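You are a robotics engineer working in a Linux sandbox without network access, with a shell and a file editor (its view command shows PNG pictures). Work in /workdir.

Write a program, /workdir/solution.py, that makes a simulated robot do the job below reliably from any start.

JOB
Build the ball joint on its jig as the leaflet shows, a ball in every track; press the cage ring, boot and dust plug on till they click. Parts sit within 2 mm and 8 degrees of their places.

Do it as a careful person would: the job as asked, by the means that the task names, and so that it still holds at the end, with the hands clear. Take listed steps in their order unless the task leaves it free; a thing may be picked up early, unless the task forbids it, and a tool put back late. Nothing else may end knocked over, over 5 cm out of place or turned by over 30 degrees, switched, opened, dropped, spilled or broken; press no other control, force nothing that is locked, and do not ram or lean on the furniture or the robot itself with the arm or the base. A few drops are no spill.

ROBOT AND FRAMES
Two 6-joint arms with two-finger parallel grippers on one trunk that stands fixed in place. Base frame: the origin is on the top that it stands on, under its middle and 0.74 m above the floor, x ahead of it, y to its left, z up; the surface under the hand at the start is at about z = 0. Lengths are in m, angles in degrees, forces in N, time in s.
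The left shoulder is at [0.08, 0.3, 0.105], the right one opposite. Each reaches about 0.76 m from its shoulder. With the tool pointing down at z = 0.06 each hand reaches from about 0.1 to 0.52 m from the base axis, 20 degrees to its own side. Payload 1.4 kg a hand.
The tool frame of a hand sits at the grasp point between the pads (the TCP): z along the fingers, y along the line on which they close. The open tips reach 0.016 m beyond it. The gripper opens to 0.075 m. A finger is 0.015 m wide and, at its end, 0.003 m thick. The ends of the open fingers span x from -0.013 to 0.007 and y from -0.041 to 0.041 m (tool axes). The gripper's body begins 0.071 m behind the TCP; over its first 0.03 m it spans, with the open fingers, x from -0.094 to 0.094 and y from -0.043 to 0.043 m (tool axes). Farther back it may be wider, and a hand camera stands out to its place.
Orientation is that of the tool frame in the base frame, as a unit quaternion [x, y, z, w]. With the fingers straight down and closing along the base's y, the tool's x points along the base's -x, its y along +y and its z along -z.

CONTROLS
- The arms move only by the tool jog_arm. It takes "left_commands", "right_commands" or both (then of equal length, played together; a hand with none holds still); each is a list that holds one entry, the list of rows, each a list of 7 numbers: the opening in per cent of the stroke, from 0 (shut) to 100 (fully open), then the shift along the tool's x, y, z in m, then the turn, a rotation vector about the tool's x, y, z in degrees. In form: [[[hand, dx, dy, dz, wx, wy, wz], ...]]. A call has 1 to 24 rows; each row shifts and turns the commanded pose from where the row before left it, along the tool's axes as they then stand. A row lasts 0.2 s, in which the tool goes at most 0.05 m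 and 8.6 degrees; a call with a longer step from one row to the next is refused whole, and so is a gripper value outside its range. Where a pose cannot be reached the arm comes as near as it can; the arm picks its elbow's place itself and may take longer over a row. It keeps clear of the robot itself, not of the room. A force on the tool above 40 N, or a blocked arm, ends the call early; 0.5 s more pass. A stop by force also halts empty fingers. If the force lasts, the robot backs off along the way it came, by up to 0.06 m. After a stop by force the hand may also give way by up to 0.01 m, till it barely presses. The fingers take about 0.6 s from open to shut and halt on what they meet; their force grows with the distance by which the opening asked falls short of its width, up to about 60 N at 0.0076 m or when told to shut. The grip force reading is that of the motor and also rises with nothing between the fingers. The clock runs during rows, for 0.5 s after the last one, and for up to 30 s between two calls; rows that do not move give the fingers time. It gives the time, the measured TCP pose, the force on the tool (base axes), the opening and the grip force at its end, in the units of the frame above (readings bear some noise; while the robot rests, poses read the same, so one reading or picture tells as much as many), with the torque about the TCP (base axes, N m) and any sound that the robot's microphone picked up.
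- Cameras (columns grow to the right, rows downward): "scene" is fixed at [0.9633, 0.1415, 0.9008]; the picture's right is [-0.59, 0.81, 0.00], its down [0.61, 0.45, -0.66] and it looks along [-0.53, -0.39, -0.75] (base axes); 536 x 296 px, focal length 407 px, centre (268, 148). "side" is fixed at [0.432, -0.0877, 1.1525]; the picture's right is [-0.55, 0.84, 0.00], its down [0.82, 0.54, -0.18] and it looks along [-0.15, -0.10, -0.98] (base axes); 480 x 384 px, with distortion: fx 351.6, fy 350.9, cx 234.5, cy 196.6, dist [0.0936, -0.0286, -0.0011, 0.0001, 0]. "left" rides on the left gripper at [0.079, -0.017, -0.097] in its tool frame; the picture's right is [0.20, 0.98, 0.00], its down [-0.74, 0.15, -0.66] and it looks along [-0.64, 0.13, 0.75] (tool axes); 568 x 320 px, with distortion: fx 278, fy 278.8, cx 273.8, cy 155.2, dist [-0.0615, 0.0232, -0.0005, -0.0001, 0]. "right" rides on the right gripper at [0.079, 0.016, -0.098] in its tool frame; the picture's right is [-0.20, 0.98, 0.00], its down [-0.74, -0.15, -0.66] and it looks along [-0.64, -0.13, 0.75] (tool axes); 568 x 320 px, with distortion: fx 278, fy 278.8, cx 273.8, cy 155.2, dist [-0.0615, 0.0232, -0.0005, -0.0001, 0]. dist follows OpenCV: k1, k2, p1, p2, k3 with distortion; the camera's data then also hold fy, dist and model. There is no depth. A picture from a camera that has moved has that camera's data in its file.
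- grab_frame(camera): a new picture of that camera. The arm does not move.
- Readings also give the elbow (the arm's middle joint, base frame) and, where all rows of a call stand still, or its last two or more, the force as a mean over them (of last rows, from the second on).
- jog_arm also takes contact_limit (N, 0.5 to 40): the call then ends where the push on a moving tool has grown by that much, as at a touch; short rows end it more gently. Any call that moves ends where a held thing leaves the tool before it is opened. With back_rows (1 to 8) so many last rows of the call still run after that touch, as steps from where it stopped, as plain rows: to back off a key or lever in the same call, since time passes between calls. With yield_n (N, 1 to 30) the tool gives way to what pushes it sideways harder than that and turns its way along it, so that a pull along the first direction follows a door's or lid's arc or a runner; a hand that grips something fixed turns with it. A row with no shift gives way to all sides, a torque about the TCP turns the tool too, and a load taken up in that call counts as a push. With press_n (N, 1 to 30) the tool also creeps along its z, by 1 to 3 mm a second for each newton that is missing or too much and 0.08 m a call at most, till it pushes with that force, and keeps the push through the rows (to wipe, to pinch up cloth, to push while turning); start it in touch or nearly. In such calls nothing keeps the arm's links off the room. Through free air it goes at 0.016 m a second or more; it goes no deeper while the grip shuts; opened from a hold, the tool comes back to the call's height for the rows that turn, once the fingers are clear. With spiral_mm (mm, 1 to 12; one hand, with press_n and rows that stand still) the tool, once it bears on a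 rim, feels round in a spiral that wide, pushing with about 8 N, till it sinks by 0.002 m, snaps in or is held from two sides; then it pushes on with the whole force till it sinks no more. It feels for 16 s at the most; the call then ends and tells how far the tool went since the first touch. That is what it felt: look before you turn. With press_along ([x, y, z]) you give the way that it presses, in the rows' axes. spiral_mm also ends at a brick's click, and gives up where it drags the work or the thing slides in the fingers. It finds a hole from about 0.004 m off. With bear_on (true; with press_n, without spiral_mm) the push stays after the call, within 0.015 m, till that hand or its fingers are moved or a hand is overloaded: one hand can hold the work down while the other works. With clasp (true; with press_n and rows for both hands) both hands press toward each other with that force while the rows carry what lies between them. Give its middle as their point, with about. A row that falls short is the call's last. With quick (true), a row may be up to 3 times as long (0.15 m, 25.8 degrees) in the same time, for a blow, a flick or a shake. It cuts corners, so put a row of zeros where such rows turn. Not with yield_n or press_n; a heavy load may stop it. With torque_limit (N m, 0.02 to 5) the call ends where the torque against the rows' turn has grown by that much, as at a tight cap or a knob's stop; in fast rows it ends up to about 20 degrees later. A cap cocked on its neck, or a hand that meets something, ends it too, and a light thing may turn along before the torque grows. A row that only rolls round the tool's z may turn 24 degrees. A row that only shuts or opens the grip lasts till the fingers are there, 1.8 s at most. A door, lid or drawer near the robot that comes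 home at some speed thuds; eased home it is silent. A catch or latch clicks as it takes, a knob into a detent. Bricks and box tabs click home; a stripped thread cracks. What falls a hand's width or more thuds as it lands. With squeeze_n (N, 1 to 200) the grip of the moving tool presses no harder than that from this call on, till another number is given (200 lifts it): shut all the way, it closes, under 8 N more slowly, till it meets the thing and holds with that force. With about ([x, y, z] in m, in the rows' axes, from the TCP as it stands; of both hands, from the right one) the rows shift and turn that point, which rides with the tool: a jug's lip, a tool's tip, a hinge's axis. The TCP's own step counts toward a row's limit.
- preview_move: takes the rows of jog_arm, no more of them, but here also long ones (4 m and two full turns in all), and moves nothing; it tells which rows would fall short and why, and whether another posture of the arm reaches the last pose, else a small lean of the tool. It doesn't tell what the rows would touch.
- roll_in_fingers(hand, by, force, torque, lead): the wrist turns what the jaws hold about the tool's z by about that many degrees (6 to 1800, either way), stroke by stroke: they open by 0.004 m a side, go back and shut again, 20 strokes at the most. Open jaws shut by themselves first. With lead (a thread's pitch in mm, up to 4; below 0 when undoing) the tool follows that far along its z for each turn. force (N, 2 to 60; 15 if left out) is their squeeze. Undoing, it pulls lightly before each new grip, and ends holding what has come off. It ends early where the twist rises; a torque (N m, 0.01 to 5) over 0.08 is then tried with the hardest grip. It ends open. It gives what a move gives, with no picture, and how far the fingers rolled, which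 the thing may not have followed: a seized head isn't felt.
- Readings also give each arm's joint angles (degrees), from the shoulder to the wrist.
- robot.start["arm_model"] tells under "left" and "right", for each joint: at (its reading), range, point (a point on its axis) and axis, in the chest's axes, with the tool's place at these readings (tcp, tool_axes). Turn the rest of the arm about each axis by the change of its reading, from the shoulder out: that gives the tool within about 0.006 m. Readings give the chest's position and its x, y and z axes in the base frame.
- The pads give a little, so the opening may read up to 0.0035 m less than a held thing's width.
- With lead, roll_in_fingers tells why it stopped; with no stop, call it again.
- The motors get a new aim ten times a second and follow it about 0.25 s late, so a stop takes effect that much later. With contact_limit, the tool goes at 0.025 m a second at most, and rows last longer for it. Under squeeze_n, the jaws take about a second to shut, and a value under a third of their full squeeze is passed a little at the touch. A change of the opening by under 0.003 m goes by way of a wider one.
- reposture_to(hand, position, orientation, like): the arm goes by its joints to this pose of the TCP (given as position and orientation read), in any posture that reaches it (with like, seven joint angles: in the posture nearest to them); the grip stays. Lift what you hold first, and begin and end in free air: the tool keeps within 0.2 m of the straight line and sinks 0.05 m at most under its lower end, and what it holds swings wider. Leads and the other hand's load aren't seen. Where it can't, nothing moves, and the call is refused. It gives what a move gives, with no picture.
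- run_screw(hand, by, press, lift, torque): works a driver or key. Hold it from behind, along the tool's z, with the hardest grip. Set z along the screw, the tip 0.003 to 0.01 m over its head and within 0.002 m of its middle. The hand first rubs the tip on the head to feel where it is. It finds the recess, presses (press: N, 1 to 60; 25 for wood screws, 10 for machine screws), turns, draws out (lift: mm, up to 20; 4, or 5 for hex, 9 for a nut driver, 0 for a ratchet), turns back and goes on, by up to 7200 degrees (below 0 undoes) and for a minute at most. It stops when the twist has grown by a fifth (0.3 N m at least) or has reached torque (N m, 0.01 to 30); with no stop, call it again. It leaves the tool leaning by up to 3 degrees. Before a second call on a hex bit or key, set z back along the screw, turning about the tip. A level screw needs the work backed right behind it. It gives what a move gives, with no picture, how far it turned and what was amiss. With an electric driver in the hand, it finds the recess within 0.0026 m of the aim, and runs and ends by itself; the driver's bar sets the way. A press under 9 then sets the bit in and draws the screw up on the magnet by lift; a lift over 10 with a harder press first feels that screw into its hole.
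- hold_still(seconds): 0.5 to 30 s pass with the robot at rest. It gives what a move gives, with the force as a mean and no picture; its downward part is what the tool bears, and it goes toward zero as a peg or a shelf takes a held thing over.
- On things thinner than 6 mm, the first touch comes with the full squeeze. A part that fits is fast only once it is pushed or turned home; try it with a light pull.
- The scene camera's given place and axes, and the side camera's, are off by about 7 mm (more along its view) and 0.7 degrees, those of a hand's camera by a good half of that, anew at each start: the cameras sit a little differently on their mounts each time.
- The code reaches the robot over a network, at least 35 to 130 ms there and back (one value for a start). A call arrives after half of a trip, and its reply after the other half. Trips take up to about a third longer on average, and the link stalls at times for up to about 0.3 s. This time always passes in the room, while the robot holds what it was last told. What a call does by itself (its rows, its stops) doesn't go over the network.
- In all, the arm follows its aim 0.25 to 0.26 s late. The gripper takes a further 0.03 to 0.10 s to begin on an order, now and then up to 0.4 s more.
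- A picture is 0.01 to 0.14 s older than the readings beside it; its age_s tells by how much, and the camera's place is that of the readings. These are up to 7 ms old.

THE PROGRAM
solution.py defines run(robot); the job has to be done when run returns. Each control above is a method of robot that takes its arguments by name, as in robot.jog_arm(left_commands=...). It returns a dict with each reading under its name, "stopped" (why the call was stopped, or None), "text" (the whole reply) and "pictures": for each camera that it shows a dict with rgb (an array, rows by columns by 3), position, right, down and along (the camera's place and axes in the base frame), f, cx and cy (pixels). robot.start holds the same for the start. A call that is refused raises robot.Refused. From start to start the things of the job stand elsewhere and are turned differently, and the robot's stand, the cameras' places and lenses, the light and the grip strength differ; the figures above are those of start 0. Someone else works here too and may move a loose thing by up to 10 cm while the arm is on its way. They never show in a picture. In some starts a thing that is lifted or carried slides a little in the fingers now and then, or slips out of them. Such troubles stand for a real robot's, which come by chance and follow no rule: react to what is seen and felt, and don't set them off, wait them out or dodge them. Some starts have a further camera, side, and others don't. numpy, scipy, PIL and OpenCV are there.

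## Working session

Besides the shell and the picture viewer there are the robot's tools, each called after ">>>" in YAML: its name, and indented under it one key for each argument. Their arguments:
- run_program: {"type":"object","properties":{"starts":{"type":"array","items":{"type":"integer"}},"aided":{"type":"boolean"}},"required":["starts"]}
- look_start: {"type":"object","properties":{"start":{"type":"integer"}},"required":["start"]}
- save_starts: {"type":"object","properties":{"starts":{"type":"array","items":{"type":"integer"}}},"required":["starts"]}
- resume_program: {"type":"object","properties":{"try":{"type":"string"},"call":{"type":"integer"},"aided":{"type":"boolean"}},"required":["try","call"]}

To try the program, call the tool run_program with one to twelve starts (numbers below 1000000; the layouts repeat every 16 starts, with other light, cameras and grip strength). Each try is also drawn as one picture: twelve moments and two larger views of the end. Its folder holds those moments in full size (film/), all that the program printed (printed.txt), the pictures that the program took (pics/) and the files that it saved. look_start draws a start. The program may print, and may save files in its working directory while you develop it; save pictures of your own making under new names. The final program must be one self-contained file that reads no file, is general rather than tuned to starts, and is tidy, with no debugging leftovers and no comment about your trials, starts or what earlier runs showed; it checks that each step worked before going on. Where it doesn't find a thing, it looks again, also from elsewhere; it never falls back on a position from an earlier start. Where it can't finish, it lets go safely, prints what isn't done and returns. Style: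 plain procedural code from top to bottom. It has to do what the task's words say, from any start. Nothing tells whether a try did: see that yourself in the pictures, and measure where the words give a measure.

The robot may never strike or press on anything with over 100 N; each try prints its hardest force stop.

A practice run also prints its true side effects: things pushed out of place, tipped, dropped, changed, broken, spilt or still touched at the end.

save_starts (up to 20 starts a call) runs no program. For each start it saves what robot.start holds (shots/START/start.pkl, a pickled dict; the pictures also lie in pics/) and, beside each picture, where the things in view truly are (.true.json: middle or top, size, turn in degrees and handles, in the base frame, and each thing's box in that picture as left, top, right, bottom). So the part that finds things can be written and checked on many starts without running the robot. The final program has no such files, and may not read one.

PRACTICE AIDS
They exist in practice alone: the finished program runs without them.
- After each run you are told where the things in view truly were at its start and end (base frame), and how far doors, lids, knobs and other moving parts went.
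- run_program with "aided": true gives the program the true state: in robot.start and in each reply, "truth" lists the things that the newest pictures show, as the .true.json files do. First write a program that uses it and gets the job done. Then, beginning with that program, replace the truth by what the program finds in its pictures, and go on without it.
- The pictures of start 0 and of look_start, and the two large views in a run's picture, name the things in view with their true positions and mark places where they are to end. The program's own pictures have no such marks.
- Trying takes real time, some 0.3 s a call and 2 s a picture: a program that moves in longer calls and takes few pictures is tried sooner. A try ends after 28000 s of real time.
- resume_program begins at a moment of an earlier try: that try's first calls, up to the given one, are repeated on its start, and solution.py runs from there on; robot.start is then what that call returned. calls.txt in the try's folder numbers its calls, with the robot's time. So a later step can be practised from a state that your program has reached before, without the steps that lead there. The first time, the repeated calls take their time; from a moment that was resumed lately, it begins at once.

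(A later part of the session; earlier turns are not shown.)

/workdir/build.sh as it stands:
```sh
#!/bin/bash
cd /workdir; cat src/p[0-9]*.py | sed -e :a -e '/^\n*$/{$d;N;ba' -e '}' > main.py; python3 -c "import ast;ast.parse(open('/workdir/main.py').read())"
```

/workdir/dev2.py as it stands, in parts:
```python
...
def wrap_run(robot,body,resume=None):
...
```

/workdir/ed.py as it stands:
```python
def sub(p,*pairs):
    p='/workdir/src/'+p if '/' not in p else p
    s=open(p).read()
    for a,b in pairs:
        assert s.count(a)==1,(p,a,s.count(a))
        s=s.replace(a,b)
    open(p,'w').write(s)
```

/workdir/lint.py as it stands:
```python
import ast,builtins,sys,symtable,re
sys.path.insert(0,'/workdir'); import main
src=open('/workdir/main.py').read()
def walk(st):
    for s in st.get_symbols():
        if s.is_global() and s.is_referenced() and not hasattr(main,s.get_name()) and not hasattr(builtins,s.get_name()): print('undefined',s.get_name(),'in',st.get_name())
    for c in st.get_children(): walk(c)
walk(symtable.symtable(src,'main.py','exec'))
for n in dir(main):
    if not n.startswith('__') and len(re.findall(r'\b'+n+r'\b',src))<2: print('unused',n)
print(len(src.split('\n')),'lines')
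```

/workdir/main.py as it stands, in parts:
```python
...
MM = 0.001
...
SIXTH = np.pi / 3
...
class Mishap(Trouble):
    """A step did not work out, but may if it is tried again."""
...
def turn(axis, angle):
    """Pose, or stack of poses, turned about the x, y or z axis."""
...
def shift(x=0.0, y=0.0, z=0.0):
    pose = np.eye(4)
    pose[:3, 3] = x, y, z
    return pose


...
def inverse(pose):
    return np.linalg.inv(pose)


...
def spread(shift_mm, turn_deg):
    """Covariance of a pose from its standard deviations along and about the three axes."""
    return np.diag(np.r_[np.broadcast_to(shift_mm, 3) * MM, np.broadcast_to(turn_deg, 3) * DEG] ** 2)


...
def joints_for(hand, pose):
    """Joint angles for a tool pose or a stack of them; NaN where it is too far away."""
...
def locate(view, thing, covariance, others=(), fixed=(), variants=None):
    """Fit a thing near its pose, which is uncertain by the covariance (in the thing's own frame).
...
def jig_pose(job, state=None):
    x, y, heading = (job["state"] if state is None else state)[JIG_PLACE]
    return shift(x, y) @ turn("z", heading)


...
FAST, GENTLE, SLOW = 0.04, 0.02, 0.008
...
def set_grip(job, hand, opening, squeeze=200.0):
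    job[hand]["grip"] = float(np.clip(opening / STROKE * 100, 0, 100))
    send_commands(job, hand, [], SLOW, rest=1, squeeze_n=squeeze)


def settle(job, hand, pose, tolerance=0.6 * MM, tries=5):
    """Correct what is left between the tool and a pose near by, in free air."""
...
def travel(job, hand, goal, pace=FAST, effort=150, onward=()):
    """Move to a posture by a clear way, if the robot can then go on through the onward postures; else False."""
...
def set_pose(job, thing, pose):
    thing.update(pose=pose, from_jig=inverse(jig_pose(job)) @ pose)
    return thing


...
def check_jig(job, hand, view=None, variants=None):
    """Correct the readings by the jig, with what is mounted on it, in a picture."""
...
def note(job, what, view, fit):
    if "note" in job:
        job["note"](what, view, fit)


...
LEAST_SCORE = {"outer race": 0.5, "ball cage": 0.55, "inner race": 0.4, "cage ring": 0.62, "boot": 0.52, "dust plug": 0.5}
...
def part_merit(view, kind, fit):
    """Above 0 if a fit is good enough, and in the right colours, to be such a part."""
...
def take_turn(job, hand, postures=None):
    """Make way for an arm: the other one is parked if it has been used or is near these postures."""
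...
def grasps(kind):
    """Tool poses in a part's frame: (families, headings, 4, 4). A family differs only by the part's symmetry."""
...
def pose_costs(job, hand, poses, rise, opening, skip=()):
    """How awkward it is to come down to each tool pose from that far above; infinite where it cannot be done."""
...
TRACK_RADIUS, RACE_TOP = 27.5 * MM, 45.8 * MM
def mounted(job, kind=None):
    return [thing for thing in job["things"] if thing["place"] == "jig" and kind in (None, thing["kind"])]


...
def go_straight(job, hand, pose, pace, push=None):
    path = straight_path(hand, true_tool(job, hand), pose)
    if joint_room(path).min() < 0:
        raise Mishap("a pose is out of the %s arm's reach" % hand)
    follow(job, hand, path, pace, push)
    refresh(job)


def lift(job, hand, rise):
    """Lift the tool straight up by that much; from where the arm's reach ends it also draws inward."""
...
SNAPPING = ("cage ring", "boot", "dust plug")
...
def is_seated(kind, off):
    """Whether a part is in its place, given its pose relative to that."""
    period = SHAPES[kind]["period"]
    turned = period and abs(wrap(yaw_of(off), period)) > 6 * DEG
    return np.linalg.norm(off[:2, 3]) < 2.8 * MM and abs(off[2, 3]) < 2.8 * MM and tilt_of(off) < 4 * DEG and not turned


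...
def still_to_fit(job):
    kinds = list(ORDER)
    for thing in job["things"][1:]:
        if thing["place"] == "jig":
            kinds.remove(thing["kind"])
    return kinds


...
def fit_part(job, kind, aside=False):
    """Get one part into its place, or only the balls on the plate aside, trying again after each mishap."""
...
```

```bash
cd /workdir && cat src/p09*.py; cat dev2.py
```

```text
# ---------------------------------------------------------------- telling things from the bench

def hues(view):
    """Per pixel: how green, how blue against red, and how bright it is, on a log scale."""
    red, green, blue = cv2.split(np.log(cv2.GaussianBlur(view["rgb"].astype(np.float32), (0, 0), 1.3) + 4))
    return np.dstack([green - (red + blue) / 2, blue - red, green])


def mark_bare(job, view):
    """Mark the pixels that show bare bench, by the hue that prevails in front of the jig."""
    view["hues"] = hues(view)
    pixels = project(view, job["front spots"])
    pixels = pixels[in_picture(view, pixels)]
    samples = job[view["hand"]].setdefault("bench samples", [])
    samples += list(sample(view["hues"], pixels[sample(np.uint8(view["fingers"]), pixels) == 0]))
    table = np.array(samples[-1500:]).reshape(-1, 3)
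    bench = np.median(table, 0)
    for reach in (3, 1.5, 1):
        bench = np.median(table[np.linalg.norm((table - bench)[:, :2] / [0.015, 0.03], axis=1) < reach + 1], 0)
    view["hues"] -= np.float32(bench)
    calm = cv2.GaussianBlur(view["energy"], (0, 0), 1.0) < 30
    view["bare"] = (np.linalg.norm(view["hues"][..., :2] / [0.018, 0.04], axis=2) < 1) & (view["hues"][..., 2] > -0.8) & calm & ~view["fingers"]


def chart_view(job, view):
    """Enter the bare bench of a view in the chart; behind the jig only where it is seen from the front."""
    chart, eye = job["chart"], view["camera"][:3, 3]
    offsets = chart["local"] - apply(inverse(jig_pose(job)), eye)
    bare = cv2.erode(np.uint8(view["bare"]), np.ones((3, 3)), borderValue=0)
    frontal = (chart["local"][..., 0] < LEAFLET_LINE) | (offsets[..., 0] > 0.8 * abs(offsets[..., 1]))
    seen = sample(bare, project(view, apply(jig_pose(job), chart["local"])), cv2.INTER_NEAREST) > 0
    chart["bare"] |= seen & frontal & (np.linalg.norm(offsets, axis=2) < 0.6)


# ---------------------------------------------------------------- spotting parts
#
# A thing on the bench carries a merit, which tells how sure it is that the thing is there.

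RIMS = {"outer race": [(39.75, 25.2), (39.75, 0)], "ball cage": [(27.85, 0), (23.7, 2.7)],
        "inner race": [(15.2, 32.5), (8.8, 32.5), (22.6, 19.4)], "cage ring": [(27.9, 10), (23.75, 10), (27.85, 0)],
        "boot": [(42.65, 0), (41.4, 8), (15.55, 68), (11.25, 68)], "dust plug": [(14.6, 10), (7.7, 28.4)]}
LEAST_SCORE = {"outer race": 0.5, "ball cage": 0.55, "inner race": 0.4, "cage ring": 0.62, "boot": 0.52, "dust plug": 0.5}
BALL, PLATE, WORKPLACE = 7.5 * MM, 10 * MM, 0.5


def rim_matches(view, kinds):
    """Places on the bench at which the picture shows circles like those of these kinds of part."""
    cell, layers, found = 0.002, {}, []
    corner = view["camera"][:2, 3] + view["camera"][:2, 2] * 0.3 - 0.45
    image = np.dstack([view["tones"], view["energy"] / (view["energy"] + 16) * ~view["fingers"]])
    x, y = np.meshgrid(*[np.arange(-25, 26) * cell / MM] * 2, indexing="ij")
    waves = np.cos(2 * np.arctan2(y, x)), np.sin(2 * np.arctan2(y, x))
    for kind in kinds:
        total = 0
        for radius, z in RIMS[kind]:
            if z not in layers:
                flat = bird_view(view, image, corner, (450, 450), z * MM, cell)
                gx, gy = cv2.Sobel(flat[..., :3], -1, 0, 1), cv2.Sobel(flat[..., :3], -1, 1, 0)
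                weight = flat[..., 3] / ((gx * gx + gy * gy).sum(2) + 1)
                layers[z] = (gx * gx - gy * gy).sum(2) * weight, 2 * (gx * gy).sum(2) * weight
            band = np.exp(-((np.hypot(x, y) - radius) / 1.8) ** 2)
            for layer, wave in zip(layers[z], waves):
                total = total + cv2.filter2D(layer, -1, np.float32(band * wave / band.sum())) / len(RIMS[kind])
        found += [(kind, corner + peak * cell) for peak in peaks(total, 3, 11) if total[tuple(peak)] > 0.15]
    return found


def part_merit(view, kind, fit):
    """Above 0 if a fit is good enough, and in the right colours, to be such a part."""
    if fit is None or fit["points"] < 45:
        return -1.0
    green, blue, light = sample(view["hues"], project(view, apply(fit["pose"], fit["edges"][:, :3]))).T
    if kind == "dust plug":
        coloured = np.median(green) < -0.12
    elif kind == "boot":
        coloured = np.percentile(blue, 15) < -0.2 or np.median(light) < -0.6
    elif kind == "cage ring" or kind == "ball cage":
        coloured = np.median(green) > -0.12 and np.median(blue) < 0.15
    else:
        coloured = np.median(green) > -0.12 and abs(np.median(blue)) < 0.2
    return fit["score"] - LEAST_SCORE[kind] if coloured else -1.0


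def ball_cues(view, middles, count=16):
    """What speaks for and against a ball with its middle at each point of a grid."""
    pixels, toward = np.float32(project(view, middles)), middles - view["camera"][:3, 3]
    across = np.cross(toward, [1e-6, 0, 1])
    right, up = (np.float32(project(view, middles + BALL * unit(axis)) - pixels) for axis in (across, np.cross(across, toward)))
    outward = [right * np.float32(np.cos(a)) + up * np.float32(np.sin(a)) for a in np.arange(count) * 2 * np.pi / count]

    def ring(image, size):
        return sum(sample(image, pixels + size * way) for way in outward) / len(outward)

    outlined = 0
    for way, tangent in zip(outward, outward[count // 4:] + outward):
        u, v = np.moveaxis(tangent, -1, 0)
        outlined = outlined + (sample(view["grain"], pixels + way) * np.dstack([v * v - u * u, -2 * u * v])).sum(2) / (u * u + v * v + 1e-9)
    green, blue, light = cv2.split(view["hues"])
    bench, plate = np.exp(-(green / 0.03) ** 2 - (blue / 0.07) ** 2), np.clip((blue - 0.3) * 3, 0, 1)
    busy = view["energy"] / (view["energy"] + 30)
    return np.dstack([outlined / len(outward), ring(bench, 1.7), ring(plate, 1.7), ring(plate, 0.7), ring(busy, 0.55),
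                      ring(np.clip((light - 0.25) * 5, 0, 1), 0.75), np.tanh(ring(light, 0.3)) ** 2, np.ones(pixels.shape[:2])])


def ball_odds(view, middles):
    """Log odds for a ball at each point of a grid."""
    return ball_cues(view, middles) @ [14.0, 7.0, 3.5, -15.0, 6.5, -6.5, -8.0, -13.5]


def spots_round(view, middle, reach, step=0.7 * MM):
    """A grid of places round a point, square to the line of sight."""
    steps = np.arange(-round(reach / step), round(reach / step) + 1) * step
    return middle + np.dstack(np.meshgrid(steps, steps)) @ np.linalg.svd([middle - view["camera"][:3, 3]])[2][1:]


def centre_ball(job, view, rough):
    """The exact middle of a ball and how like one it looks: its outline is faint, but it is busy where it mirrors the room."""
    grid, toward = spots_round(view, rough, 16 * MM, 0.35 * MM), unit(view["camera"][:3, 3] - rough)
    offsets, inner = (grid[13:-13, 13:-13] - rough) / BALL, (slice(33, -33),) * 2
    facing = np.sqrt(np.clip(1 - (offsets ** 2).sum(2), 0, 1))
    room = 2 * facing * (offsets[..., 2] + facing * toward[2]) > toward[2] - 0.03
    rest = (np.linalg.norm(offsets, axis=2) < 1.5) & ~room
    parts = [thing for thing in mounted(job) if thing["kind"] != "ball" and over_plate(job, rough)]
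    seen = np.float32(in_sight(view, (grid + BALL * toward).reshape(-1, 3), parts).reshape(grid.shape[:2]))
    busy = sample(view["energy"] / (view["energy"] + 60), project(view, grid)) * seen
    inside, outside = (cv2.filter2D(busy, -1, area / area.sum()) / np.maximum(cv2.filter2D(seen, -1, area / area.sum()), 0.7) for area in (room, rest))
    likeness = 1.6 * (inside - outside)[inner] + ball_cues(view, grid[inner], 40)[..., 0]
    return grid[inner].reshape(-1, 3)[likeness.argmax()], likeness.max()


def over_plate(job, points):
    return (abs(apply(inverse(jig_pose(job)), points)[..., :2]) < [0.064, 0.07]).all(-1)


def spot_balls(job, view):
    """Places and log odds of what looks like a ball and is no other known thing."""
    height, width = view["rgb"].shape[:2]
    pixels, eye = np.dstack(np.meshgrid(np.arange(width), np.arange(height))), view["camera"][:3, 3]
    low, high = on_level(view, pixels, BALL), on_level(view, pixels, BALL + PLATE)
    middles = np.where(over_plate(job, high)[:, None], high, low).reshape(height, width, 3)
    usable = (np.linalg.norm(middles - eye, axis=2) < 0.55) & in_picture(view, pixels, 10)
    usable &= np.linalg.norm(middles - jig_pose(job)[:3, 3], axis=2) < WORKPLACE
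    usable &= cv2.dilate(np.uint8(view["fingers"]), np.ones((9, 9))) == 0
    odds = ball_odds(view, middles)
    cells = tuple(peaks((odds + 2) * usable, 12, 13).T)
    points, odds = middles[cells], odds[cells]
    for thing in job["things"]:
        if thing["kind"] != "ball":
            size = 0.044 if thing["kind"] == "jig" else SHAPES[thing["kind"]]["radius"] + (thing["place"] == "bench") * 8 * MM
            apart = (np.linalg.norm((points - thing["pose"][:3, 3])[:, :2], axis=1) > size) & ~behind_thing(points, eye, thing)
            points, odds = points[apart], odds[apart]
    return zip(points, odds)


def forget(job, thing):
    job["things"] = [other for other in job["things"] if other is not thing]


def on_bench(job, kind=None):
    return [thing for thing in job["things"] if thing["place"] == "bench" and kind in (None, thing["kind"])]


def near(job, pose, distance):
    return [thing for thing in on_bench(job) if np.linalg.norm((thing["pose"] - pose)[:2, 3]) < distance]


def on_leaflet(job, view, pose, radius):
    """Whether something seen behind the jig has no bare bench round it, and so is only a picture."""
    pixels = project(view, apply(pose, circle(radius / MM + 14, 0)[:, :3] * MM))
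    return (inverse(jig_pose(job)) @ pose)[0, 3] > LEAFLET_LINE and sample(np.float32(view["bare"]), pixels).mean() < 0.25


def enter_parts(job, view):
    """Enter the parts that a view shows, and drop those whose place is bare. Of two in one place, the better fit stays."""
    for part in [part for part in on_bench(job) if part["kind"] != "ball"]:
        pixels = project(view, apply(part["pose"], SHAPES[part["kind"]]["edges"][:, :3]))
        if sample(np.float32(view["bare"]), pixels).mean() > 0.8:
            forget(job, part)
    used = [thing["kind"] for thing in job["things"] if thing["place"] != "bench"]
    for kind, place in rim_matches(view, [kind for kind in RIMS if kind not in used]):
        pose = shift(*place)
        distance = np.linalg.norm(pose[:3, 3] - view["camera"][:3, 3])
        if distance > 0.6 or np.linalg.norm(place - jig_pose(job)[:2, 3]) > WORKPLACE:
            continue
        if over_plate(job, pose[:3, 3]) or on_leaflet(job, view, pose, SHAPES[kind]["radius"]):
            continue
        fit = locate(view, {"kind": kind, "pose": pose}, spread((3, 3, 3), (1, 1, 6)), job["things"][:1], variants=headings(kind, 10 * DEG))
        merit = part_merit(view, kind, fit)
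        if merit > 0:
            merit *= min(1.0, fit["points"] / len(SHAPES[kind]["edges"]) * 2.5)
            rivals = near(job, fit["pose"], SHAPES[kind]["radius"] + 8 * MM)
            if all(rival["kind"] == "ball" or rival["score"] + rival["merit"] < fit["score"] + merit for rival in rivals):
                for rival in rivals:
                    forget(job, rival)
                part = {"kind": kind, "place": "bench", "merit": merit, "score": fit["score"]}
                job["things"].append(set_pose(job, part, upright(fit["pose"], 0.0)))


def enter_balls(job, view):
    """Enter the balls that a view shows, and doubt those that it should show and does not."""
    eye, missed = view["camera"][:3, 3], on_bench(job, "ball")
    for middle, odds in spot_balls(job, view):
        pose, merit = shift(*middle) @ shift(z=-BALL), min(odds + 1.5, 5) / 20
        known = [ball for ball in near(job, pose, 0.02) if ball["kind"] == "ball"]
        merit -= 0.07 * sum(np.linalg.norm((jig_pose(job) @ decoy - pose)[:2, 3]) < 0.015 for decoy in job["decoys"])
        if not known and merit > 0 and not on_leaflet(job, view, pose, BALL):
            job["things"].append(set_pose(job, {"kind": "ball", "place": "bench", "merit": merit}, pose))
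        elif known and any(known[0] is ball for ball in missed):
            if merit > 0.1:
                x, y, _ = (middle + known[0]["pose"][:3, 3]) / 2
                set_pose(job, known[0], shift(x, y, PLATE * over_plate(job, [x, y, 0])))
            known[0]["merit"] = min(known[0]["merit"] + merit, 0.5)
            missed = [ball for ball in missed if ball is not known[0]]
    for ball in missed:
        rim = ball["pose"][:3, 3] + np.array([(-14, 0, 8), (14, 0, 8), (0, -14, 8), (0, 14, 8)]) * MM
        if np.linalg.norm(rim[0] - eye) < 0.45 and in_sight(view, rim, [thing for thing in job["things"] if thing is not ball]).all():
            ball["merit"] -= 0.1 if ball["merit"] < 0.3 or ball_odds(view, spots_round(view, rim.mean(0), 8 * MM)).max() < -5 else 0
        if ball["merit"] <= 0:
            forget(job, ball)


# ---------------------------------------------------------------- searching the bench

SURE = 0.12


def start_search(job):
    """Spots on the bench, each with the chance that a part lies there unseen."""
    x, y = (grid.ravel() for grid in np.meshgrid(np.arange(-0.4, 0.33, 0.03), np.arange(-0.6, 0.61, 0.03)))
    spots = apply(jig_pose(job), np.c_[x, y, 0 * x])
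    within = (np.min([np.linalg.norm(spots - shoulder(hand), axis=1) for hand in SIDE], 0) < 0.72) & (np.hypot(x, y) < WORKPLACE)
    job["spots"], job["decoys"], job["searches"] = spots[within], [], 0
    job["front spots"] = spots[(abs(x + 0.04) < 0.2) & (abs(y) < 0.45) & (np.hypot(x, y) > 0.09)]
    job["doubt"] = job["usual"] = (np.exp(-(np.hypot(x, y) / 0.34) ** 2) * np.where((x > LEAFLET_LINE) | (x < -0.3), 0.4, 1))[within]


def insight(job, hand, postures):
    """The chance that each posture's picture reveals a ball on each spot."""
    seen, distances, steepness = sightings(job, hand, postures, job["spots"])
    return seen * np.interp(distances, [0.3, 0.45, 0.65], [0.85, 0.55, 0.0]) * np.interp(steepness, [0.25, 0.55], [0.3, 1])


def observe(job, view):
    """Take in all that a view shows of the bench."""
    refresh(job)
    mark_bare(job, view)
    chart_view(job, view)
    enter_parts(job, view)
    enter_balls(job, view)
    chart_obstacles(job)
    shown = insight(job, view["hand"], view["joints"][None])[0] * in_sight(view, job["spots"] + [0, 0, BALL], standing(job))
    bare = sample(cv2.blur(np.float32(view["bare"]), (9, 9)), project(view, job["spots"]))
    job["doubt"] = job["doubt"] * (1 - shown * (0.3 + 0.7 * bare)) + 0.01 * job["usual"]
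    job[view["hand"]]["novelty"] *= 1 - 0.8 * np.exp(-(posture_distances(job[view["hand"]]["bank"], view["joints"]) / 0.6) ** 2)
    note(job, "observe", view, None)


def make_ready(job, hand):
    """Correct an arm's readings before its first use, and take in what its camera saw meanwhile."""
    if "calibrated" not in job[hand]:
        for view in calibrate(job, hand):
            observe(job, view)


def park(job, hand, shunned=()):
    """Draw an arm in and up, away from the jig, from the other arm and from the shunned places."""
    arm = job[hand]
    wake(job, hand)
    places = tool_pose(hand, arm["bank"])[:, :3, 3]
    away = sum(np.minimum(np.linalg.norm(places - place, axis=1), 0.32) for place in (jig_pose(job)[:3, 3], *shunned))
    away += 0.5 * np.minimum(places[:, 1] * SIDE[hand], 0.45)
    merits = 1 + away + np.minimum(places[:, 2], 0.15) - np.maximum(np.linalg.norm(places - shoulder(hand), axis=1), 0.22)
    arm["parked"] = go_to_best(job, hand, arm["bank"], merits - 0.02 * abs(arm["bank"] - true_joints(job, hand)).max(1))


def take_turn(job, hand, postures=None):
    """Make way for an arm: the other one is parked if it has been used or is near these postures."""
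    other = OTHER[hand]
    if postures is not None and gaps(job, hand, postures, STROKE)[:, OTHER_ARM].min() < 0.03:
        park(job, other, tool_pose(hand, postures)[:, :3, 3])
    elif "calibrated" in job[other] and not job[other]["parked"]:
        park(job, other)
    job[hand]["parked"] = False
    make_ready(job, hand)


def search_once(job, hands):
    """Look at the bench from where most is to be learnt."""
    choices = []
    job["searches"] += 1
    for hand in hands:
        wake(job, hand)
        bank = job[hand]["bank"]
        merits = np.concatenate([insight(job, hand, batch) @ job["doubt"] for batch in np.array_split(bank, 10)])
        merits *= job[hand]["novelty"] / (1 + 0.08 * abs(bank - true_joints(job, hand)).max(1))
        merits *= np.linalg.norm((tool_pose(hand, bank) - jig_pose(job))[:, :2, 3], axis=1) < WORKPLACE - 0.05
        choices.append((merits.max() * (0.6 if job[hand]["parked"] or "calibrated" not in job[hand] else 1), hand, merits))
    for _, hand, merits in sorted(choices, key=lambda choice: -choice[0]):
        take_turn(job, hand)
        set_grip(job, hand, NEARLY_SHUT)
        if go_to_best(job, hand, job[hand]["bank"], merits):
            observe(job, look(job, hand))
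            return
    raise Trouble("no arm can get to a place to look from")


def suspect(job, place, reach):
    """Parts may lie unseen round a place."""
    job["doubt"] = job["doubt"] + 2 * np.exp(-(np.linalg.norm((job["spots"] - place)[:, :2], axis=1) / reach) ** 2)


def missing(job):
    """The kinds of which too few have been found."""
    sure = [thing["kind"] for thing in job["things"] if thing["place"] != "bench" or thing["merit"] > SURE * (thing["kind"] == "ball")]
    return [kind for kind in RIMS if kind not in sure] + ["ball"] * (6 - sure.count("ball"))
"""dev run wrapper: logging, notes, pickled job for resuming"""
import zlib,resource,sys,pickle,traceback,time,numpy as np,main as M,dev
from main import *
NAME={'steel ball':'ball','rubber boot':'boot'}
def wrap_run(robot,body,resume=None):
    R=dev.Proxy(robot); notes=[]; nf=open('notes.pkl','wb'); sys.stdout=open('out.txt','w',buffering=1); snaps={}
    if resume:
        src,n=resume; job=dev.snap(src,n); base=n
    else: job={'heard':'','released':None,'things':[],'dice':np.random.default_rng(1)}; base=0
    def truth(kind,pose):
        T=[t for t in (R.truth or []) if NAME.get(t['name'],t['name'])==kind]
        if not T: return ''
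        c=apply(pose,[0,0,SHAPES[kind]['height']/2]); t=min(T,key=lambda t:np.linalg.norm(t['centre']-c))
        return 'TRUE c %s d %s yaw %.1f tilt %s'%(np.array(t['centre'])/MM,(c-t['centre'])/MM,wrap(t['yaw']+30,60),t['tilt'])
    def note(what,view=None,fit=None):
        if what=='observe': what+=' '+' '.join('%s%d,%d:%.2f'%(t['kind'][:1] if t['kind']=='ball' else t['kind'][-4:],*(t['pose'][:2,3]/MM),t['merit']) for t in on_bench(job))
        k=what.replace('held ','').replace('mounted ','').replace('perched ','').split(' ')[0:2]; kind=next((x for x in (' '.join(k),k[0]) if x in SHAPES),None)
        print(base+len(R.log),'#%d'%len(notes) if view else '',what,'' if fit is None else '%.2f %d %s y%.1f t%.1f %s'%(fit['score'],fit['points'],fit['pose'][:3,3]/MM,wrap(yaw_of(fit['pose'])/DEG,60),tilt_of(fit['pose'])/DEG,truth(kind,fit['pose']) if kind else ''))
        if view:
            v=dev.slim(view); v.pop('hues',0); v.pop('bare',0); v.update(truth=R.truth,jig=jig_pose(job),things=[dict(t) for t in job['things']],call=base+len(R.log),bench=np.median(job[view['hand']].get('bench samples',[[0,0,0]])[-1500:],0))
            notes.append(0); pickle.dump((what,v,fit),nf); nf.flush()
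    def snap(label):
        n=base+len(R.log); open('snap%d.pkl'%n,'wb').write(zlib.compress(pickle.dumps({k:v for k,v in job.items() if k not in('robot','note','snap')}),1)); print('SNAP',n,label,'clock',resource.getrusage(0).ru_maxrss//1024)
    job.update(robot=R,note=note,snap=snap)
    try: body(job)
    except Exception: snap('fail'); traceback.print_exc(file=sys.stdout); print(traceback.format_exc()[-300:],file=sys.__stdout__)
    finally:
        R.log=[(n,k,{a:b for a,b in r.items() if a!='pictures'}) for n,k,r in R.log]; R.save()
```

```bash
cd /workdir && grep -h "mounted ball cage" runs/02[3-7]*/out.txt | awk '{print $6}' | sort -n | awk '{a[NR]=$1} END{print NR, a[1], a[int(NR*.1)], a[int(NR/2)], a[NR]}'; cat > tmp/e1.py <<'EOF'
from ed import sub
sub('p12',
('''def sits_right(job, hand, thing):
    """Whether a part is seen in the place over which it was let go."""
''','''def is_caught(kind, off):
    """Whether a part that is not seated is the cage, down in the outer race where it cannot be gripped."""
    return kind == "ball cage" and np.linalg.norm(off[:2, 3]) < 4 * MM and off[2, 3] < 15 * MM


def level_cage(job, hand, pose):
    """Press with shut fingers on the highest prong of a cage that has caught askew."""
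    prongs = (pose @ turn("z", np.arange(6) * SIXTH) @ shift(26 * MM, 0, 18.5 * MM))[:, :3, 3]
    poses = (shift(*prongs[prongs[:, 2].argmax(), :2], RACE_TOP) @ grasps("ball")).reshape(-1, 4, 4)
    costs = pose_costs(job, hand, poses, 0.03, 0.0)
    pressing = poses[costs.argmin()]
    set_grip(job, hand, 0.0)
    if np.isfinite(costs.min()) and travel(job, hand, joints_for(hand, shift(z=0.03) @ pressing), GENTLE):
        check_jig(job, hand)
        settle(job, hand, shift(z=0.03) @ pressing, MM)
        go_straight(job, hand, pressing, SLOW, push=5.0)
        lift(job, hand, 0.03)
    raise Mishap("the ball cage had caught askew")


def sits_right(job, hand, thing):
    """Whether a part is seen in the place over which it was let go."""
'''),
('''        if fit is not None and fit["score"] > LEAST_SCORE[kind] - 0.05 and is_seated(kind, inverse(thing["pose"]) @ fit["pose"]):
            return True
    return False
''','''        if fit is not None and fit["score"] > LEAST_SCORE[kind] - 0.05:
            off = inverse(thing["pose"]) @ fit["pose"]
            if is_seated(kind, off):
                return True
            if is_caught(kind, off):
                level_cage(job, hand, fit["pose"])
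    return False
'''),
('''            if part_merit(view, kind, fit) > 0:
                place = jig_pose(job) @ seats[0] @ shift(z=sits)
                home = is_seated(kind, inverse(place) @ fit["pose"]) and (kind not in SNAPPING or "snap" in job["heard"])
                job["things"].append(set_pose(job, dict(part, place="jig"), place) if home else set_pose(job, part, fit["pose"]))
                return
        fit = locate(view, dict(part, pose=jig_pose(job) @ seats[0] @ shift(z=meets)), spread(8, 5), mounted(job), variants=variants)
        note(job, "perched " + kind, view, fit)
        if part_merit(view, kind, fit) > 0:
            glimpses.append(inverse(jig_pose(job)) @ fit["pose"])
''','''            if part_merit(view, kind, fit) > -0.05:
                off = inverse(jig_pose(job) @ seat) @ fit["pose"]
                if is_seated(kind, off) and (kind not in SNAPPING or "snap" in job["heard"]):
                    job["things"].append(set_pose(job, dict(part, place="jig"), jig_pose(job) @ seat))
                elif is_caught(kind, off):
                    level_cage(job, hand, fit["pose"])
                else:
                    job["things"].append(set_pose(job, part, fit["pose"]))
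                return
        fits = [locate(view, dict(part, pose=jig_pose(job) @ seat @ shift(z=height)), spread(doubt, 5), mounted(job), variants=variants)
                for height, doubt in ((MM, 3), (meets - sits, 8))]
        fit = max(fits, key=lambda fit: part_merit(view, kind, fit))
        note(job, "perched " + kind, view, fit)
        if part_merit(view, kind, fit) > 0:
            glimpses.append(inverse(jig_pose(job)) @ fit["pose"])
'''),
('''    part, glimpses = {"kind": kind, "place": "bench", "merit": 0.2}, []
''','''    part, seat, glimpses = {"kind": kind, "place": "bench", "merit": 0.2}, seats[0] @ shift(z=sits), []
'''))
EOF
PYTHONPATH=. python3 tmp/e1.py && ./build.sh && python3 lint.py
cat > solution.py <<'EOF'
import sys; sys.path.insert(0,'/workdir')
from main import *
import dev2
def body(job):
    job['released']={'kind':'ball cage','place':'unknown','hand':'right','pose':jig_pose(job)}
    take_turn(job,'right')
    fit_part(job,'ball cage'); print('DONE',still_to_fit(job),file=sys.__stdout__)
def run(robot): dev2.wrap_run(robot,body,('027_start110',374))
EOF
```

```text
44 0.49 0.56 0.64 0.71Traceback (most recent call last):
  File "/workdir/tmp/e1.py", line 2, in <module>
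    sub('p12',
    ~~~^^^^^^^
    ('''def sits_right(job, hand, thing):
    ^^^^^^^^^^^^^^^^^^^^^^^^^^^^^^^^^^^^^
    ...<61 lines>...
    ''','''    part, seat, glimpses = {"kind": kind, "place": "bench", "merit": 0.2}, seats[0] @ shift(z=sits), []
    ^^^^^^^^^^^^^^^^^^^^^^^^^^^^^^^^^^^^^^^^^^^^^^^^^^^^^^^^^^^^^^^^^^^^^^^^^^^^^^^^^^^^^^^^^^^^^^^^^^^^^^^^^^^^^^
    '''))
    ^^^^^
  File "/workdir/ed.py", line 3, in sub
    s=open(p).read()
      ~~~~^^^
FileNotFoundError: [Errno 2] No such file or directory: '/workdir/src/p12'
```

```bash
cd /workdir && ls src; cat > ed.py <<'EOF'
import glob
def sub(p,*pairs):
    if '/' not in p and glob.glob('/workdir/src/'+p+'*'): p=glob.glob('/workdir/src/'+p+'*')[0]
    s=open(p).read()
    for a,b in pairs:
        assert s.count(a)==1,(s.count(a),a[:120])
        s=s.replace(a,b)
    open(p,'w').write(s)
EOF
PYTHONPATH=. python3 tmp/e1.py && ./build.sh && python3 lint.py; cat solution.py
```

```text
p01_head.py
p02_kin.py
p03_shapes.py
p04_vision.py
p05_calib.py
p06_motion.py
p07_plan.py
p08_jig.py
p09_survey.py
p10_grasp.py
p11_take.py
p12_place.py
p13_job.py
undefined x in top
undefined y in top
undefined rim in top
2396 lines
import sys; sys.path.insert(0,'/workdir')
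from main import *
import dev2
def body(job):
    job['released']={'kind':'ball cage','place':'unknown','hand':'right','pose':jig_pose(job)}
    take_turn(job,'right')
    fit_part(job,'ball cage'); print('DONE',still_to_fit(job),file=sys.__stdout__)
def run(robot): dev2.wrap_run(robot,body,('027_start110',374))
```

>>> resume_program:
  try: "027_start110"
  call: 374
  aided: true

```text
start 110: the program ran to its end; ended at 574 s after 30 calls; force stops 0; side effects: none; picture: runs/028_start110/film.png
truly, at the start (base frame, m): outer race middle [0.005, -0.149, 0.013], turned 153.0 degrees; ball cage middle [0.104, 0.042, 0.009], turned 85.0 degrees; inner race middle [0.363, -0.116, 0.017], turned -62.0 degrees; steel ball middle [0.262, -0.277, 0.008], turned -79.0 degrees; steel ball middle [0.358, -0.547, 0.008], turned -139.0 degrees; steel ball middle [0.429, -0.347, 0.018], turned 22.0 degrees; steel ball middle [0.191, -0.214, 0.018], turned 13.0 degrees; steel ball middle [0.481, -0.233, 0.008], turned 175.0 degrees; steel ball middle [0.475, -0.286, 0.008], turned -48.0 degrees; cage ring middle [0.3, -0.044, 0.006], turned -129.0 degrees; rubber boot middle [0.174, -0.355, 0.035], turned -20.0 degrees; dust plug middle [0.351, -0.215, 0.015], turned 23.0 degrees; ball holder middle [0.373, -0.355, 0.005], turned -45.0 degrees; stepped jaw middle [0.527, -0.418, 0.012], turned -51.0 degrees; stepped jaw middle [0.485, -0.461, 0.012], turned -41.0 degrees; stepped jaw middle [0.567, -0.378, 0.012], turned -42.0 degrees
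truly, at the end (base frame, m): outer race middle [0.221, -0.174, 0.033], turned -45.0 degrees; ball cage middle [0.221, -0.174, 0.034], turned -165.0 degrees; inner race middle [0.363, -0.116, 0.017], turned -62.0 degrees; steel ball middle [0.262, -0.277, 0.008], turned -79.0 degrees; steel ball middle [0.358, -0.547, 0.008], turned -139.0 degrees; steel ball middle [0.189, -0.049, 0.008], turned 5.0 degrees; steel ball middle [0.481, -0.233, 0.008], turned 175.0 degrees; steel ball middle [0.475, -0.286, 0.008], turned -48.0 degrees; cage ring middle [0.3, -0.044, 0.006], turned -129.0 degrees; rubber boot middle [0.174, -0.355, 0.035], turned -20.0 degrees; dust plug middle [0.351, -0.215, 0.015], turned 23.0 degrees; ball holder middle [0.373, -0.355, 0.005], turned -45.0 degrees; thumb nut middle [-0.136, 0.14, 0.007], turned -135.0 degrees; thumb nut middle [-0.185, 0.19, 0.007], turned -135.0 degrees; leaflet middle [0.559, -0.057, 0.133], turned -45.0 degrees; roller middle [-0.201, 0.028, 0.016], turned -45.0 degrees
DONE ['inner race', 'ball', 'ball', 'ball', 'ball', 'ball', 'ball', 'cage ring', 'boot', 'dust plug']
```

```bash
cd /workdir && cut -c1-200 runs/028_start110/out.txt; python3 slips.py 2>/dev/null | tail -40; cat slips.py
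```

```text
the ball cage is not in its place
375 #0 jig 0.68 759 [ 215.2  -182.99   -1.29] y-15.8 t0.2 
375 #1 perched ball cage 0.29 88 [ 215.21 -180.07   26.06] y-16.3 t0.9 TRUE c [ 221. -174.   38.] d [-5.68 -6.14 -2.7 ] yaw -15.0 tilt 6
378 #2 jig 0.58 622 [ 214.85 -182.27    0.81] y-15.6 t0.3 
378 #3 perched ball cage 0.47 262 [ 215.65 -180.54   30.77] y-14.9 t4.0 TRUE c [ 221. -174.   38.] d [-5.95 -6.3   2.  ] yaw -15.0 tilt 6
383 #4 jig 0.72 713 [ 212.79 -182.4    -0.09] y-15.9 t0.5 
383 #5 perched ball cage 0.65 219 [ 215.78 -180.74   28.54] y-15.5 t5.9 TRUE c [ 221. -174.   38.] d [-5.27 -7.7  -0.26] yaw -15.0 tilt 6
386 #6 jig 0.67 528 [ 215.08 -181.55   -0.53] y-15.7 t0.1 
386 #7 perched ball cage 0.63 261 [ 215.42 -180.79   29.42] y-15.3 t6.6 TRUE c [ 221. -174.   38.] d [-5.67 -7.85  0.61] yaw -15.0 tilt 6
390 #8 jig 0.73 654 [ 216.51 -180.85   -0.27] y-16.1 t0.3 
trying again: the ball cage had caught askew
the ball cage is not in its place
396 #9 jig 0.76 647 [ 216.42 -180.24   -0.11] y-15.9 t0.3 
396 #10 perched ball cage 0.65 135 [ 214.77 -181.17   25.86] y-15.1 t0.4 TRUE c [ 221. -174.   34.] d [-6.26 -7.22  1.11] yaw -15.0 tilt 0
399 #11 jig 0.54 650 [ 214.86 -182.65    0.66] y-15.8 t0.2 
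399 #12 perched ball cage 0.43 282 [ 215.45 -181.41   25.82] y-15.0 t0.6 TRUE c [ 221. -174.   34.] d [-5.45 -7.44  1.07] yaw -15.0 tilt 0
399 #13 perched ball cage 0.52 249 [ 215.54 -181.51   26.57] y-14.1 t14.9 TRUE c [ 221. -174.   34.] d [-3.93 -9.34  1.51] yaw -15.0 tilt 0
404 #14 jig 0.70 730 [ 212.85 -182.16   -0.36] y-15.8 t0.5 
404 #15 perched ball cage 0.61 211 [ 215.39 -181.45   25.08] y-15.7 t0.6 TRUE c [ 221. -174.   34.] d [-5.58 -7.37  0.33] yaw -15.0 tilt 0
015_start0 28 w 12 after 1.6s calls 1 rise 0..19 op 0.0  None
015_start0 30 w -9 after 1.1s calls 2 rise 48..48 op 0.0 stopped in row 2 ( None
018_start2 58 w 12 after 1.7s calls 1 rise 0..20 op 0.0  None
018_start2 60 w -9 after 1.0s calls 2 rise 48..48 op 0.0 stopped in row 2 ( None
019_start10 296 w 12 after 13.3s calls 10 rise 69..61 op 0.0 stopped in row 4 ( None
020_start29 125 w 29 after 5.6s calls 5 rise 51..93 op 0.0 stopped in row 3 ( None
022_start16 140 w 29 after 8.0s calls 6 rise 90..98 op 0.0 stopped in row 9 ( None
023_start116 405 w 55 after 7.1s calls 6 rise 55..70 op 0.0 stopped in row 14  None
024_start101 407 w 31 after 5.7s calls 5 rise 50..85 op 0.0 stopped in row 9 ( None
024_start110 60 w 12 after 1.4s calls 1 rise 0..21 op 0.0  None
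024_start110 62 w -9 after 1.0s calls 2 rise 50..50 op 0.0 stopped in row 3 ( None
025_start110 201 w 29 after 3.6s calls 3 rise 12..55 op 0.0  None
025_start110 203 w -9 after 0.8s calls 2 rise 95..94 op 0.0 stopped in row 1 ( None
026_start110 219 w 29 after 1.6s calls 1 rise 0..16 op 19.7  None
026_start110 221 w -9 after 1.1s calls 2 rise 58..57 op 0.0 stopped in row 3 ( None
026_start127 85 w 12 after 6.8s calls 6 rise 63..72 op 0.0 stopped in row 11  None
026_start127 207 w 29 after 3.8s calls 3 rise 11..53 op 0.0  None
026_start127 209 w -9 after 1.0s calls 2 rise 86..86 op 0.0 stopped in row 1 ( None
import glob,pickle,numpy as np,sys
np.set_printoptions(precision=0,linewidth=250,suppress=True)
for p in sorted(glob.glob('runs/0[12]*_start*/log.pkl')):
    try: L=pickle.load(open(p,'rb'))['log']
    except Exception: continue
    shut=None
    for i,(nm,kw,r) in enumerate(L):
        if nm!='jog_arm': continue
        h='left' if 'left_commands' in kw else 'right'; g=kw[h+'_commands'][0][-1][0]; op=r[h+'_opening']*1000
        if g>0: shut=None
        elif shut is None: shut=(i,r['clock'],op,r[h+'_position'][2]); prev=r
        elif op<shut[2]-3 or 'left the tool' in (r['stopped'] or ''):
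            print(p[5:-8],i+1,'w %.0f'%shut[2],'after %.1fs'%(r['clock']-shut[1]),'calls',i-shut[0],'rise %.0f..%.0f'%((prev[h+'_position'][2]-shut[3])*1e3,(r[h+'_position'][2]-shut[3])*1e3),'op %.1f'%op,(r['stopped'] or '')[:18],r.get('heard')); shut=(i,r['clock'],-9,0)
        prev=r
```

```bash
cd /workdir; cut -c1-150 runs/026_start127/out.txt | awk '$1>=195 || /SNAP/' | head -50; ls runs/026_start127; cat dev.py | head -80; cat show.py
```

```text
trying again: the ball is not where it was seen
missing ['ball']
SNAP 67 outer race clock 228
trying again: the right arm was stopped (stopped in row 11 (right hand): the held thing left the tool; the commanded pose is now the measured one)
the outer race is not in its place
SNAP 142 ball cage clock 228
SNAP 191 inner race clock 228
197 #72 inner race 0.44 186 [493.41  30.02   2.68] y18.2 t0.9 TRUE c [469.  22.  17.] d [24.66  7.93  2.67] yaw 18.0 tilt 0
199 #73 inner race 0.42 186 [492.72  29.17  -0.81] y18.0 t0.9 TRUE c [469.  22.  17.] d [23.99  7.17 -0.82] yaw 18.0 tilt 0
201 #74 inner race 0.45 185 [493.43  29.31  -0.55] y18.0 t0.4 TRUE c [469.  22.  17.] d [24.56  7.3  -0.55] yaw 18.0 tilt 0
204     shut on inner race 29.3 tips 19.9 
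206 #75 held inner race 0.50 145 [493.28  26.36  11.25] y17.6 t0.3 TRUE c [468.  19.  27.] d [25.33  7.43  1.25] yaw 17.0 tilt 0
trying again: the right arm was stopped (stopped in row 1 (right hand): the held thing left the tool; the commanded pose is now the measured one)
the inner race is not in its place
214 #76 observe b453,-31:0.50 b496,-85:0.50 b560,54:0.50 b665,-131:0.25 b759,-28:0.04 b767,14:0.03 b758,96:0.02 plug361,-156:0.26 b604,-85:0.07 b709,-
218 #77 observe b451,-32:0.50 b496,-85:0.50 b565,59:0.50 b665,-131:0.25 b759,-28:0.04 b767,14:0.03 b758,96:0.02 b604,-85:0.07 b709,-28:0.03 b725,-2:0.
222 #78 observe b450,-32:0.50 b499,-82:0.50 b565,59:0.50 b664,-129:0.50 b758,96:0.04 boot367,137:0.29 ring156,63:0.25 b403,-1:0.13 b333,-205:0.50 b479
231 #79 jig 0.74 885 [337.44 -32.35  14.87] y-27.3 t4.3 
235 #80 jig 0.74 978 [343.93   0.37  -1.58] y-26.5 t0.5 
238 #81 jig 0.70 849 [340.73  -7.37   5.3 ] y-26.7 t0.9 
241 #82 jig 0.73 816 [338.57   1.77   1.18] y-25.8 t0.4 
244 #83 jig 0.67 807 [336.17   5.13  -1.84] y-26.0 t0.4 
244 #84 observe b435,-9:0.50 b486,-57:0.50 b544,87:0.50 b654,-95:0.50 b735,135:0.04 boot341,153:0.29 ring135,67:0.25 b385,17:0.13 b328,-187:0.50 b463,
244 #85 observe b436,-8:0.50 b486,-54:0.50 b544,87:0.50 b654,-95:0.50 b735,135:0.04 boot341,153:0.29 ring135,67:0.25 b385,17:0.13 b328,-187:0.50 plug3
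244 #86 observe b437,-7:0.50 b486,-52:0.50 b544,87:0.50 b654,-95:0.50 b735,135:0.04 boot341,153:0.29 ring135,67:0.25 b385,17:0.13 b325,-183:0.50 plug3
244 #87 observe b437,-7:0.50 b488,-53:0.50 b542,89:0.50 b656,-93:0.50 b735,135:0.04 boot341,153:0.29 ring135,67:0.25 b385,17:0.13 b327,-188:0.50 plug3
244 #88 observe b437,-8:0.50 b489,-55:0.50 b543,90:0.50 b656,-93:0.50 b735,135:0.04 boot341,153:0.29 ring135,67:0.25 b385,17:0.13 b327,-183:0.50 plug3
248 #89 observe b438,-9:0.50 b487,-54:0.50 b543,90:0.50 b657,-93:0.50 b735,135:0.04 boot341,153:0.29 ring135,67:0.25 b385,17:0.13 b329,-190:0.50 plug3
252 #90 observe b438,-9:0.50 b489,-55:0.50 b543,90:0.50 b659,-91:0.50 b735,135:0.04 boot341,153:0.29 ring135,67:0.25 b385,17:0.13 b329,-190:0.50 plug3
256 #91 observe b438,-9:0.50 b490,-55:0.50 b542,90:0.50 b659,-91:0.50 b735,135:0.04 boot341,153:0.29 ring135,67:0.25 b385,17:0.13 b329,-190:0.50 plug3
260 #92 observe b438,-9:0.50 b490,-55:0.50 b542,90:0.50 b659,-91:0.50 b735,135:0.04 boot341,153:0.29 b385,17:0.13 b329,-193:0.50 plug352,-143:0.28 b49
264 #93 observe b436,-6:0.50 b490,-55:0.50 b542,90:0.50 b659,-91:0.50 b735,135:0.04 b385,17:0.13 b329,-193:0.50 plug352,-143:0.28 b494,13:0.42 b535,42
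268 #94 observe b436,-5:0.50 b490,-55:0.50 b539,97:0.50 b659,-91:0.50 b735,135:0.04 b385,17:0.13 b329,-193:0.50 plug352,-143:0.28 b497,11:0.50 b535,42
272 #95 observe b437,-6:0.50 b490,-54:0.50 b540,94:0.50 b659,-91:0.50 b735,135:0.04 b385,17:0.13 b329,-193:0.50 plug352,-143:0.28 b497,11:0.50 b535,42
276 #96 observe b437,-7:0.50 b490,-54:0.50 b540,94:0.50 b659,-91:0.50 b735,135:0.04 b385,17:0.13 b329,-193:0.50 plug352,-143:0.28 b497,11:0.50 b535,42
280 #97 observe b437,-7:0.50 b490,-54:0.50 b540,94:0.50 b659,-91:0.50 b735,135:0.04 b385,17:0.13 b329,-193:0.50 plug352,-143:0.28 b497,11:0.50 b535,42
286 #98 observe b437,-7:0.48 b492,-55:0.50 b540,94:0.50 b659,-91:0.50 b735,135:0.04 b385,17:0.13 b331,-194:0.50 plug352,-143:0.28 b497,11:0.50 b535,42
290 #99 observe b437,-7:0.48 b492,-55:0.50 b540,94:0.50 b659,-91:0.50 b735,135:0.04 b385,17:0.13 b331,-194:0.50 plug352,-143:0.28 b497,11:0.50 b535,42
294 #100 observe b437,-7:0.48 b492,-55:0.50 b540,94:0.50 b659,-91:0.50 b735,135:0.04 b385,17:0.17 b331,-194:0.50 plug352,-143:0.28 b497,11:0.50 b535,4
298 #101 observe b437,-7:0.48 b492,-55:0.50 b540,94:0.50 b659,-91:0.50 b735,135:0.04 b385,17:0.17 b330,-193:0.50 plug352,-143:0.28 b497,11:0.50 b535,4
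302 #102 observe b436,-6:0.50 b487,-51:0.50 b540,94:0.50 b659,-91:0.50 b735,135:0.04 b385,17:0.17 b330,-193:0.50 plug352,-143:0.28 b497,11:0.48 b679,-
306 #103 observe b436,-6:0.50 b493,-56:0.50 b544,91:0.50 b655,-92:0.50 b735,135:0.04 b385,17:0.17 b332,-199:0.50 plug352,-143:0.28 b497,11:0.45 b679,-
311 #104 observe b435,-6:0.50 b490,-53:0.50 b544,91:0.50 b655,-92:0.50 b735,135:0.04 b385,17:0.17 b332,-199:0.50 plug352,-143:0.28 b497,11:0.45 b679,-
315 #105 observe b435,-6:0.50 b490,-54:0.50 b544,91:0.50 b655,-92:0.50 b735,135:0.04 b385,17:0.17 b332,-199:0.50 plug352,-143:0.28 b497,11:0.50 b679,-
319 #106 observe b435,-6:0.50 b490,-54:0.50 b544,91:0.50 b655,-92:0.50 b735,135:0.04 b385,17:0.17 b332,-199:0.50 plug352,-143:0.28 b497,11:0.50 b679,-
323 #107 observe b437,-6:0.50 b491,-53:0.50 b544,91:0.50 b658,-92:0.50 b735,135:0.04 b385,17:0.17 b332,-199:0.50 plug352,-143:0.28 b497,11:0.50 b680,-
329 #108 observe b437,-6:0.50 b486,-52:0.50 b544,91:0.50 b658,-92:0.50 b735,135:0.04 b385,17:0.17 b334,-199:0.50 plug352,-143:0.28 b497,11:0.50 b680,-
335 #109 observe b438,-7:0.50 b490,-53:0.50 b546,92:0.50 b658,-92:0.50 b735,135:0.04 b385,17:0.17 b332,-197:0.50 b497,11:0.50 b680,-140:0.50 b358,-42:
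339 #110 observe b434,-1:0.50 b490,-53:0.50 b546,91:0.50 b658,-92:0.50 b735,135:0.04 b385,17:0.17 b332,-197:0.50 b497,11:0.50 b680,-140:0.50 b358,-42:
343 #111 observe b434,-1:0.50 b490,-53:0.50 b546,91:0.50 b658,-92:0.50 b735,135:0.04 b385,17:0.17 b332,-196:0.50 b497,11:0.50 b680,-140:0.50 b358,-42:
calls.txt
film
film.png
log.pkl
notes.pkl
out.txt
pics
printed.txt
snap142.pkl
snap191.pkl
snap389.pkl
snap67.pkl
solution.py
"""Development helpers: logging proxy and truth access."""
import pickle, time, sys, zlib, numpy as np
np.set_printoptions(suppress=True, precision=2, linewidth=220)
class Proxy:
    def __init__(s, robot):
        s.robot, s.start, s.Refused, s.log, s.truth = robot, robot.start, robot.Refused, [], robot.start.get('truth')
    def __getattr__(s, name):
        f = getattr(s.robot, name)
        def call(**kw):
            r = f(**kw)
            s.log.append((name, kw, {k: v for k, v in r.items() if k not in ('arm_model', 'pictures')}))
            if r.get('truth') is not None: s.truth = r['truth']
            return r
        return call
    def save(s, name='log.pkl', extra=None):
        pickle.dump(dict(start=s.start, log=s.log, extra=extra), open(name, 'wb'))
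def notes(d):
    import glob
    if not d.startswith('/') and not d.startswith('runs'): d = glob.glob('/workdir/runs/%s' % d)[0]
    f = open(d + '/notes.pkl', 'rb'); out = []
    try:
        while True:
            x = pickle.load(f)
            if isinstance(x, list): return x
            out.append(x)
    except Exception: return out
def snap(run, n):
    return pickle.loads(zlib.decompress(open('/workdir/runs/%s/snap%d.pkl' % (run, n), 'rb').read()))
def overlay(view, what, fit, M):
    import cv2
    im = view['rgb'].copy(); k = 2
    im = cv2.resize((255 * (im / 255.) ** .8).astype('uint8'), None, fx=k, fy=k, interpolation=cv2.INTER_CUBIC)
    if fit is not None and 'edges' in fit:
        for q in (M.project(view, M.apply(fit['pose'], fit['edges'][:, :3])) + .5) * k - .5:
            cv2.circle(im, (int(q[0] * 8), int(q[1] * 8)), 6, (255, 0, 0), -1, cv2.LINE_AA, 3)
    return im[::-1, ::-1].copy()
def slim(view):
    return {k: v for k, v in view.items() if k not in ('tones', 'energy', 'grain')}
def fat(v, M):
    w = M.make_view(dict(rgb=v['rgb'], f=v['lens'][0, 0], fy=v['lens'][1, 1], cx=v['lens'][0, 2], cy=v['lens'][1, 2], dist=v['distortion']), v['camera'])
    w.update(v); return w
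"""show.py RUN ids... : overlay montage of notes (crop with c=)"""
import sys,pickle,glob,cv2,numpy as np,main as M,dev
d=glob.glob('/workdir/runs/%s*'%sys.argv[1])[0]; N=dev.notes(d); ims=[]; o=dict(a.split('=') for a in sys.argv[2:] if '=' in a)
for a in [a for a in sys.argv[2:] if '=' not in a]:
    what,v,fit=N[int(a.rstrip('r'))]; im=dev.overlay(v,what,None if a.endswith('r') else fit,M)
    if 'full' not in o:
        c=(M.project(v,M.apply(v['tool'],[0,0,.03]))*2); c=np.array([1136,640])-c; r=int(o.get('r',200)); im=cv2.getRectSubPix(im,(2*r,2*r),(float(c[0]),float(c[1])))
        im=cv2.resize(im,(int(o.get('s',400)),)*2,interpolation=cv2.INTER_AREA if 2*r>int(o.get('s',400)) else cv2.INTER_CUBIC)
    else: im=cv2.resize(im,None,fx=float(o['full']),fy=float(o['full']),interpolation=cv2.INTER_AREA)
    cv2.putText(im,a+' '+what[:22],(3,14),0,.5,(255,255,0),1); ims.append(im)
n=int(o.get('n',4 if 'full' not in o else 2)); n=min(n,len(ims)); ims+=[ims[0]*0]*(-len(ims)%n)
cv2.imwrite('/workdir/tmp/m1.png',np.vstack([np.hstack(ims[i:i+n]) for i in range(0,len(ims),n)])[...,::-1])
```

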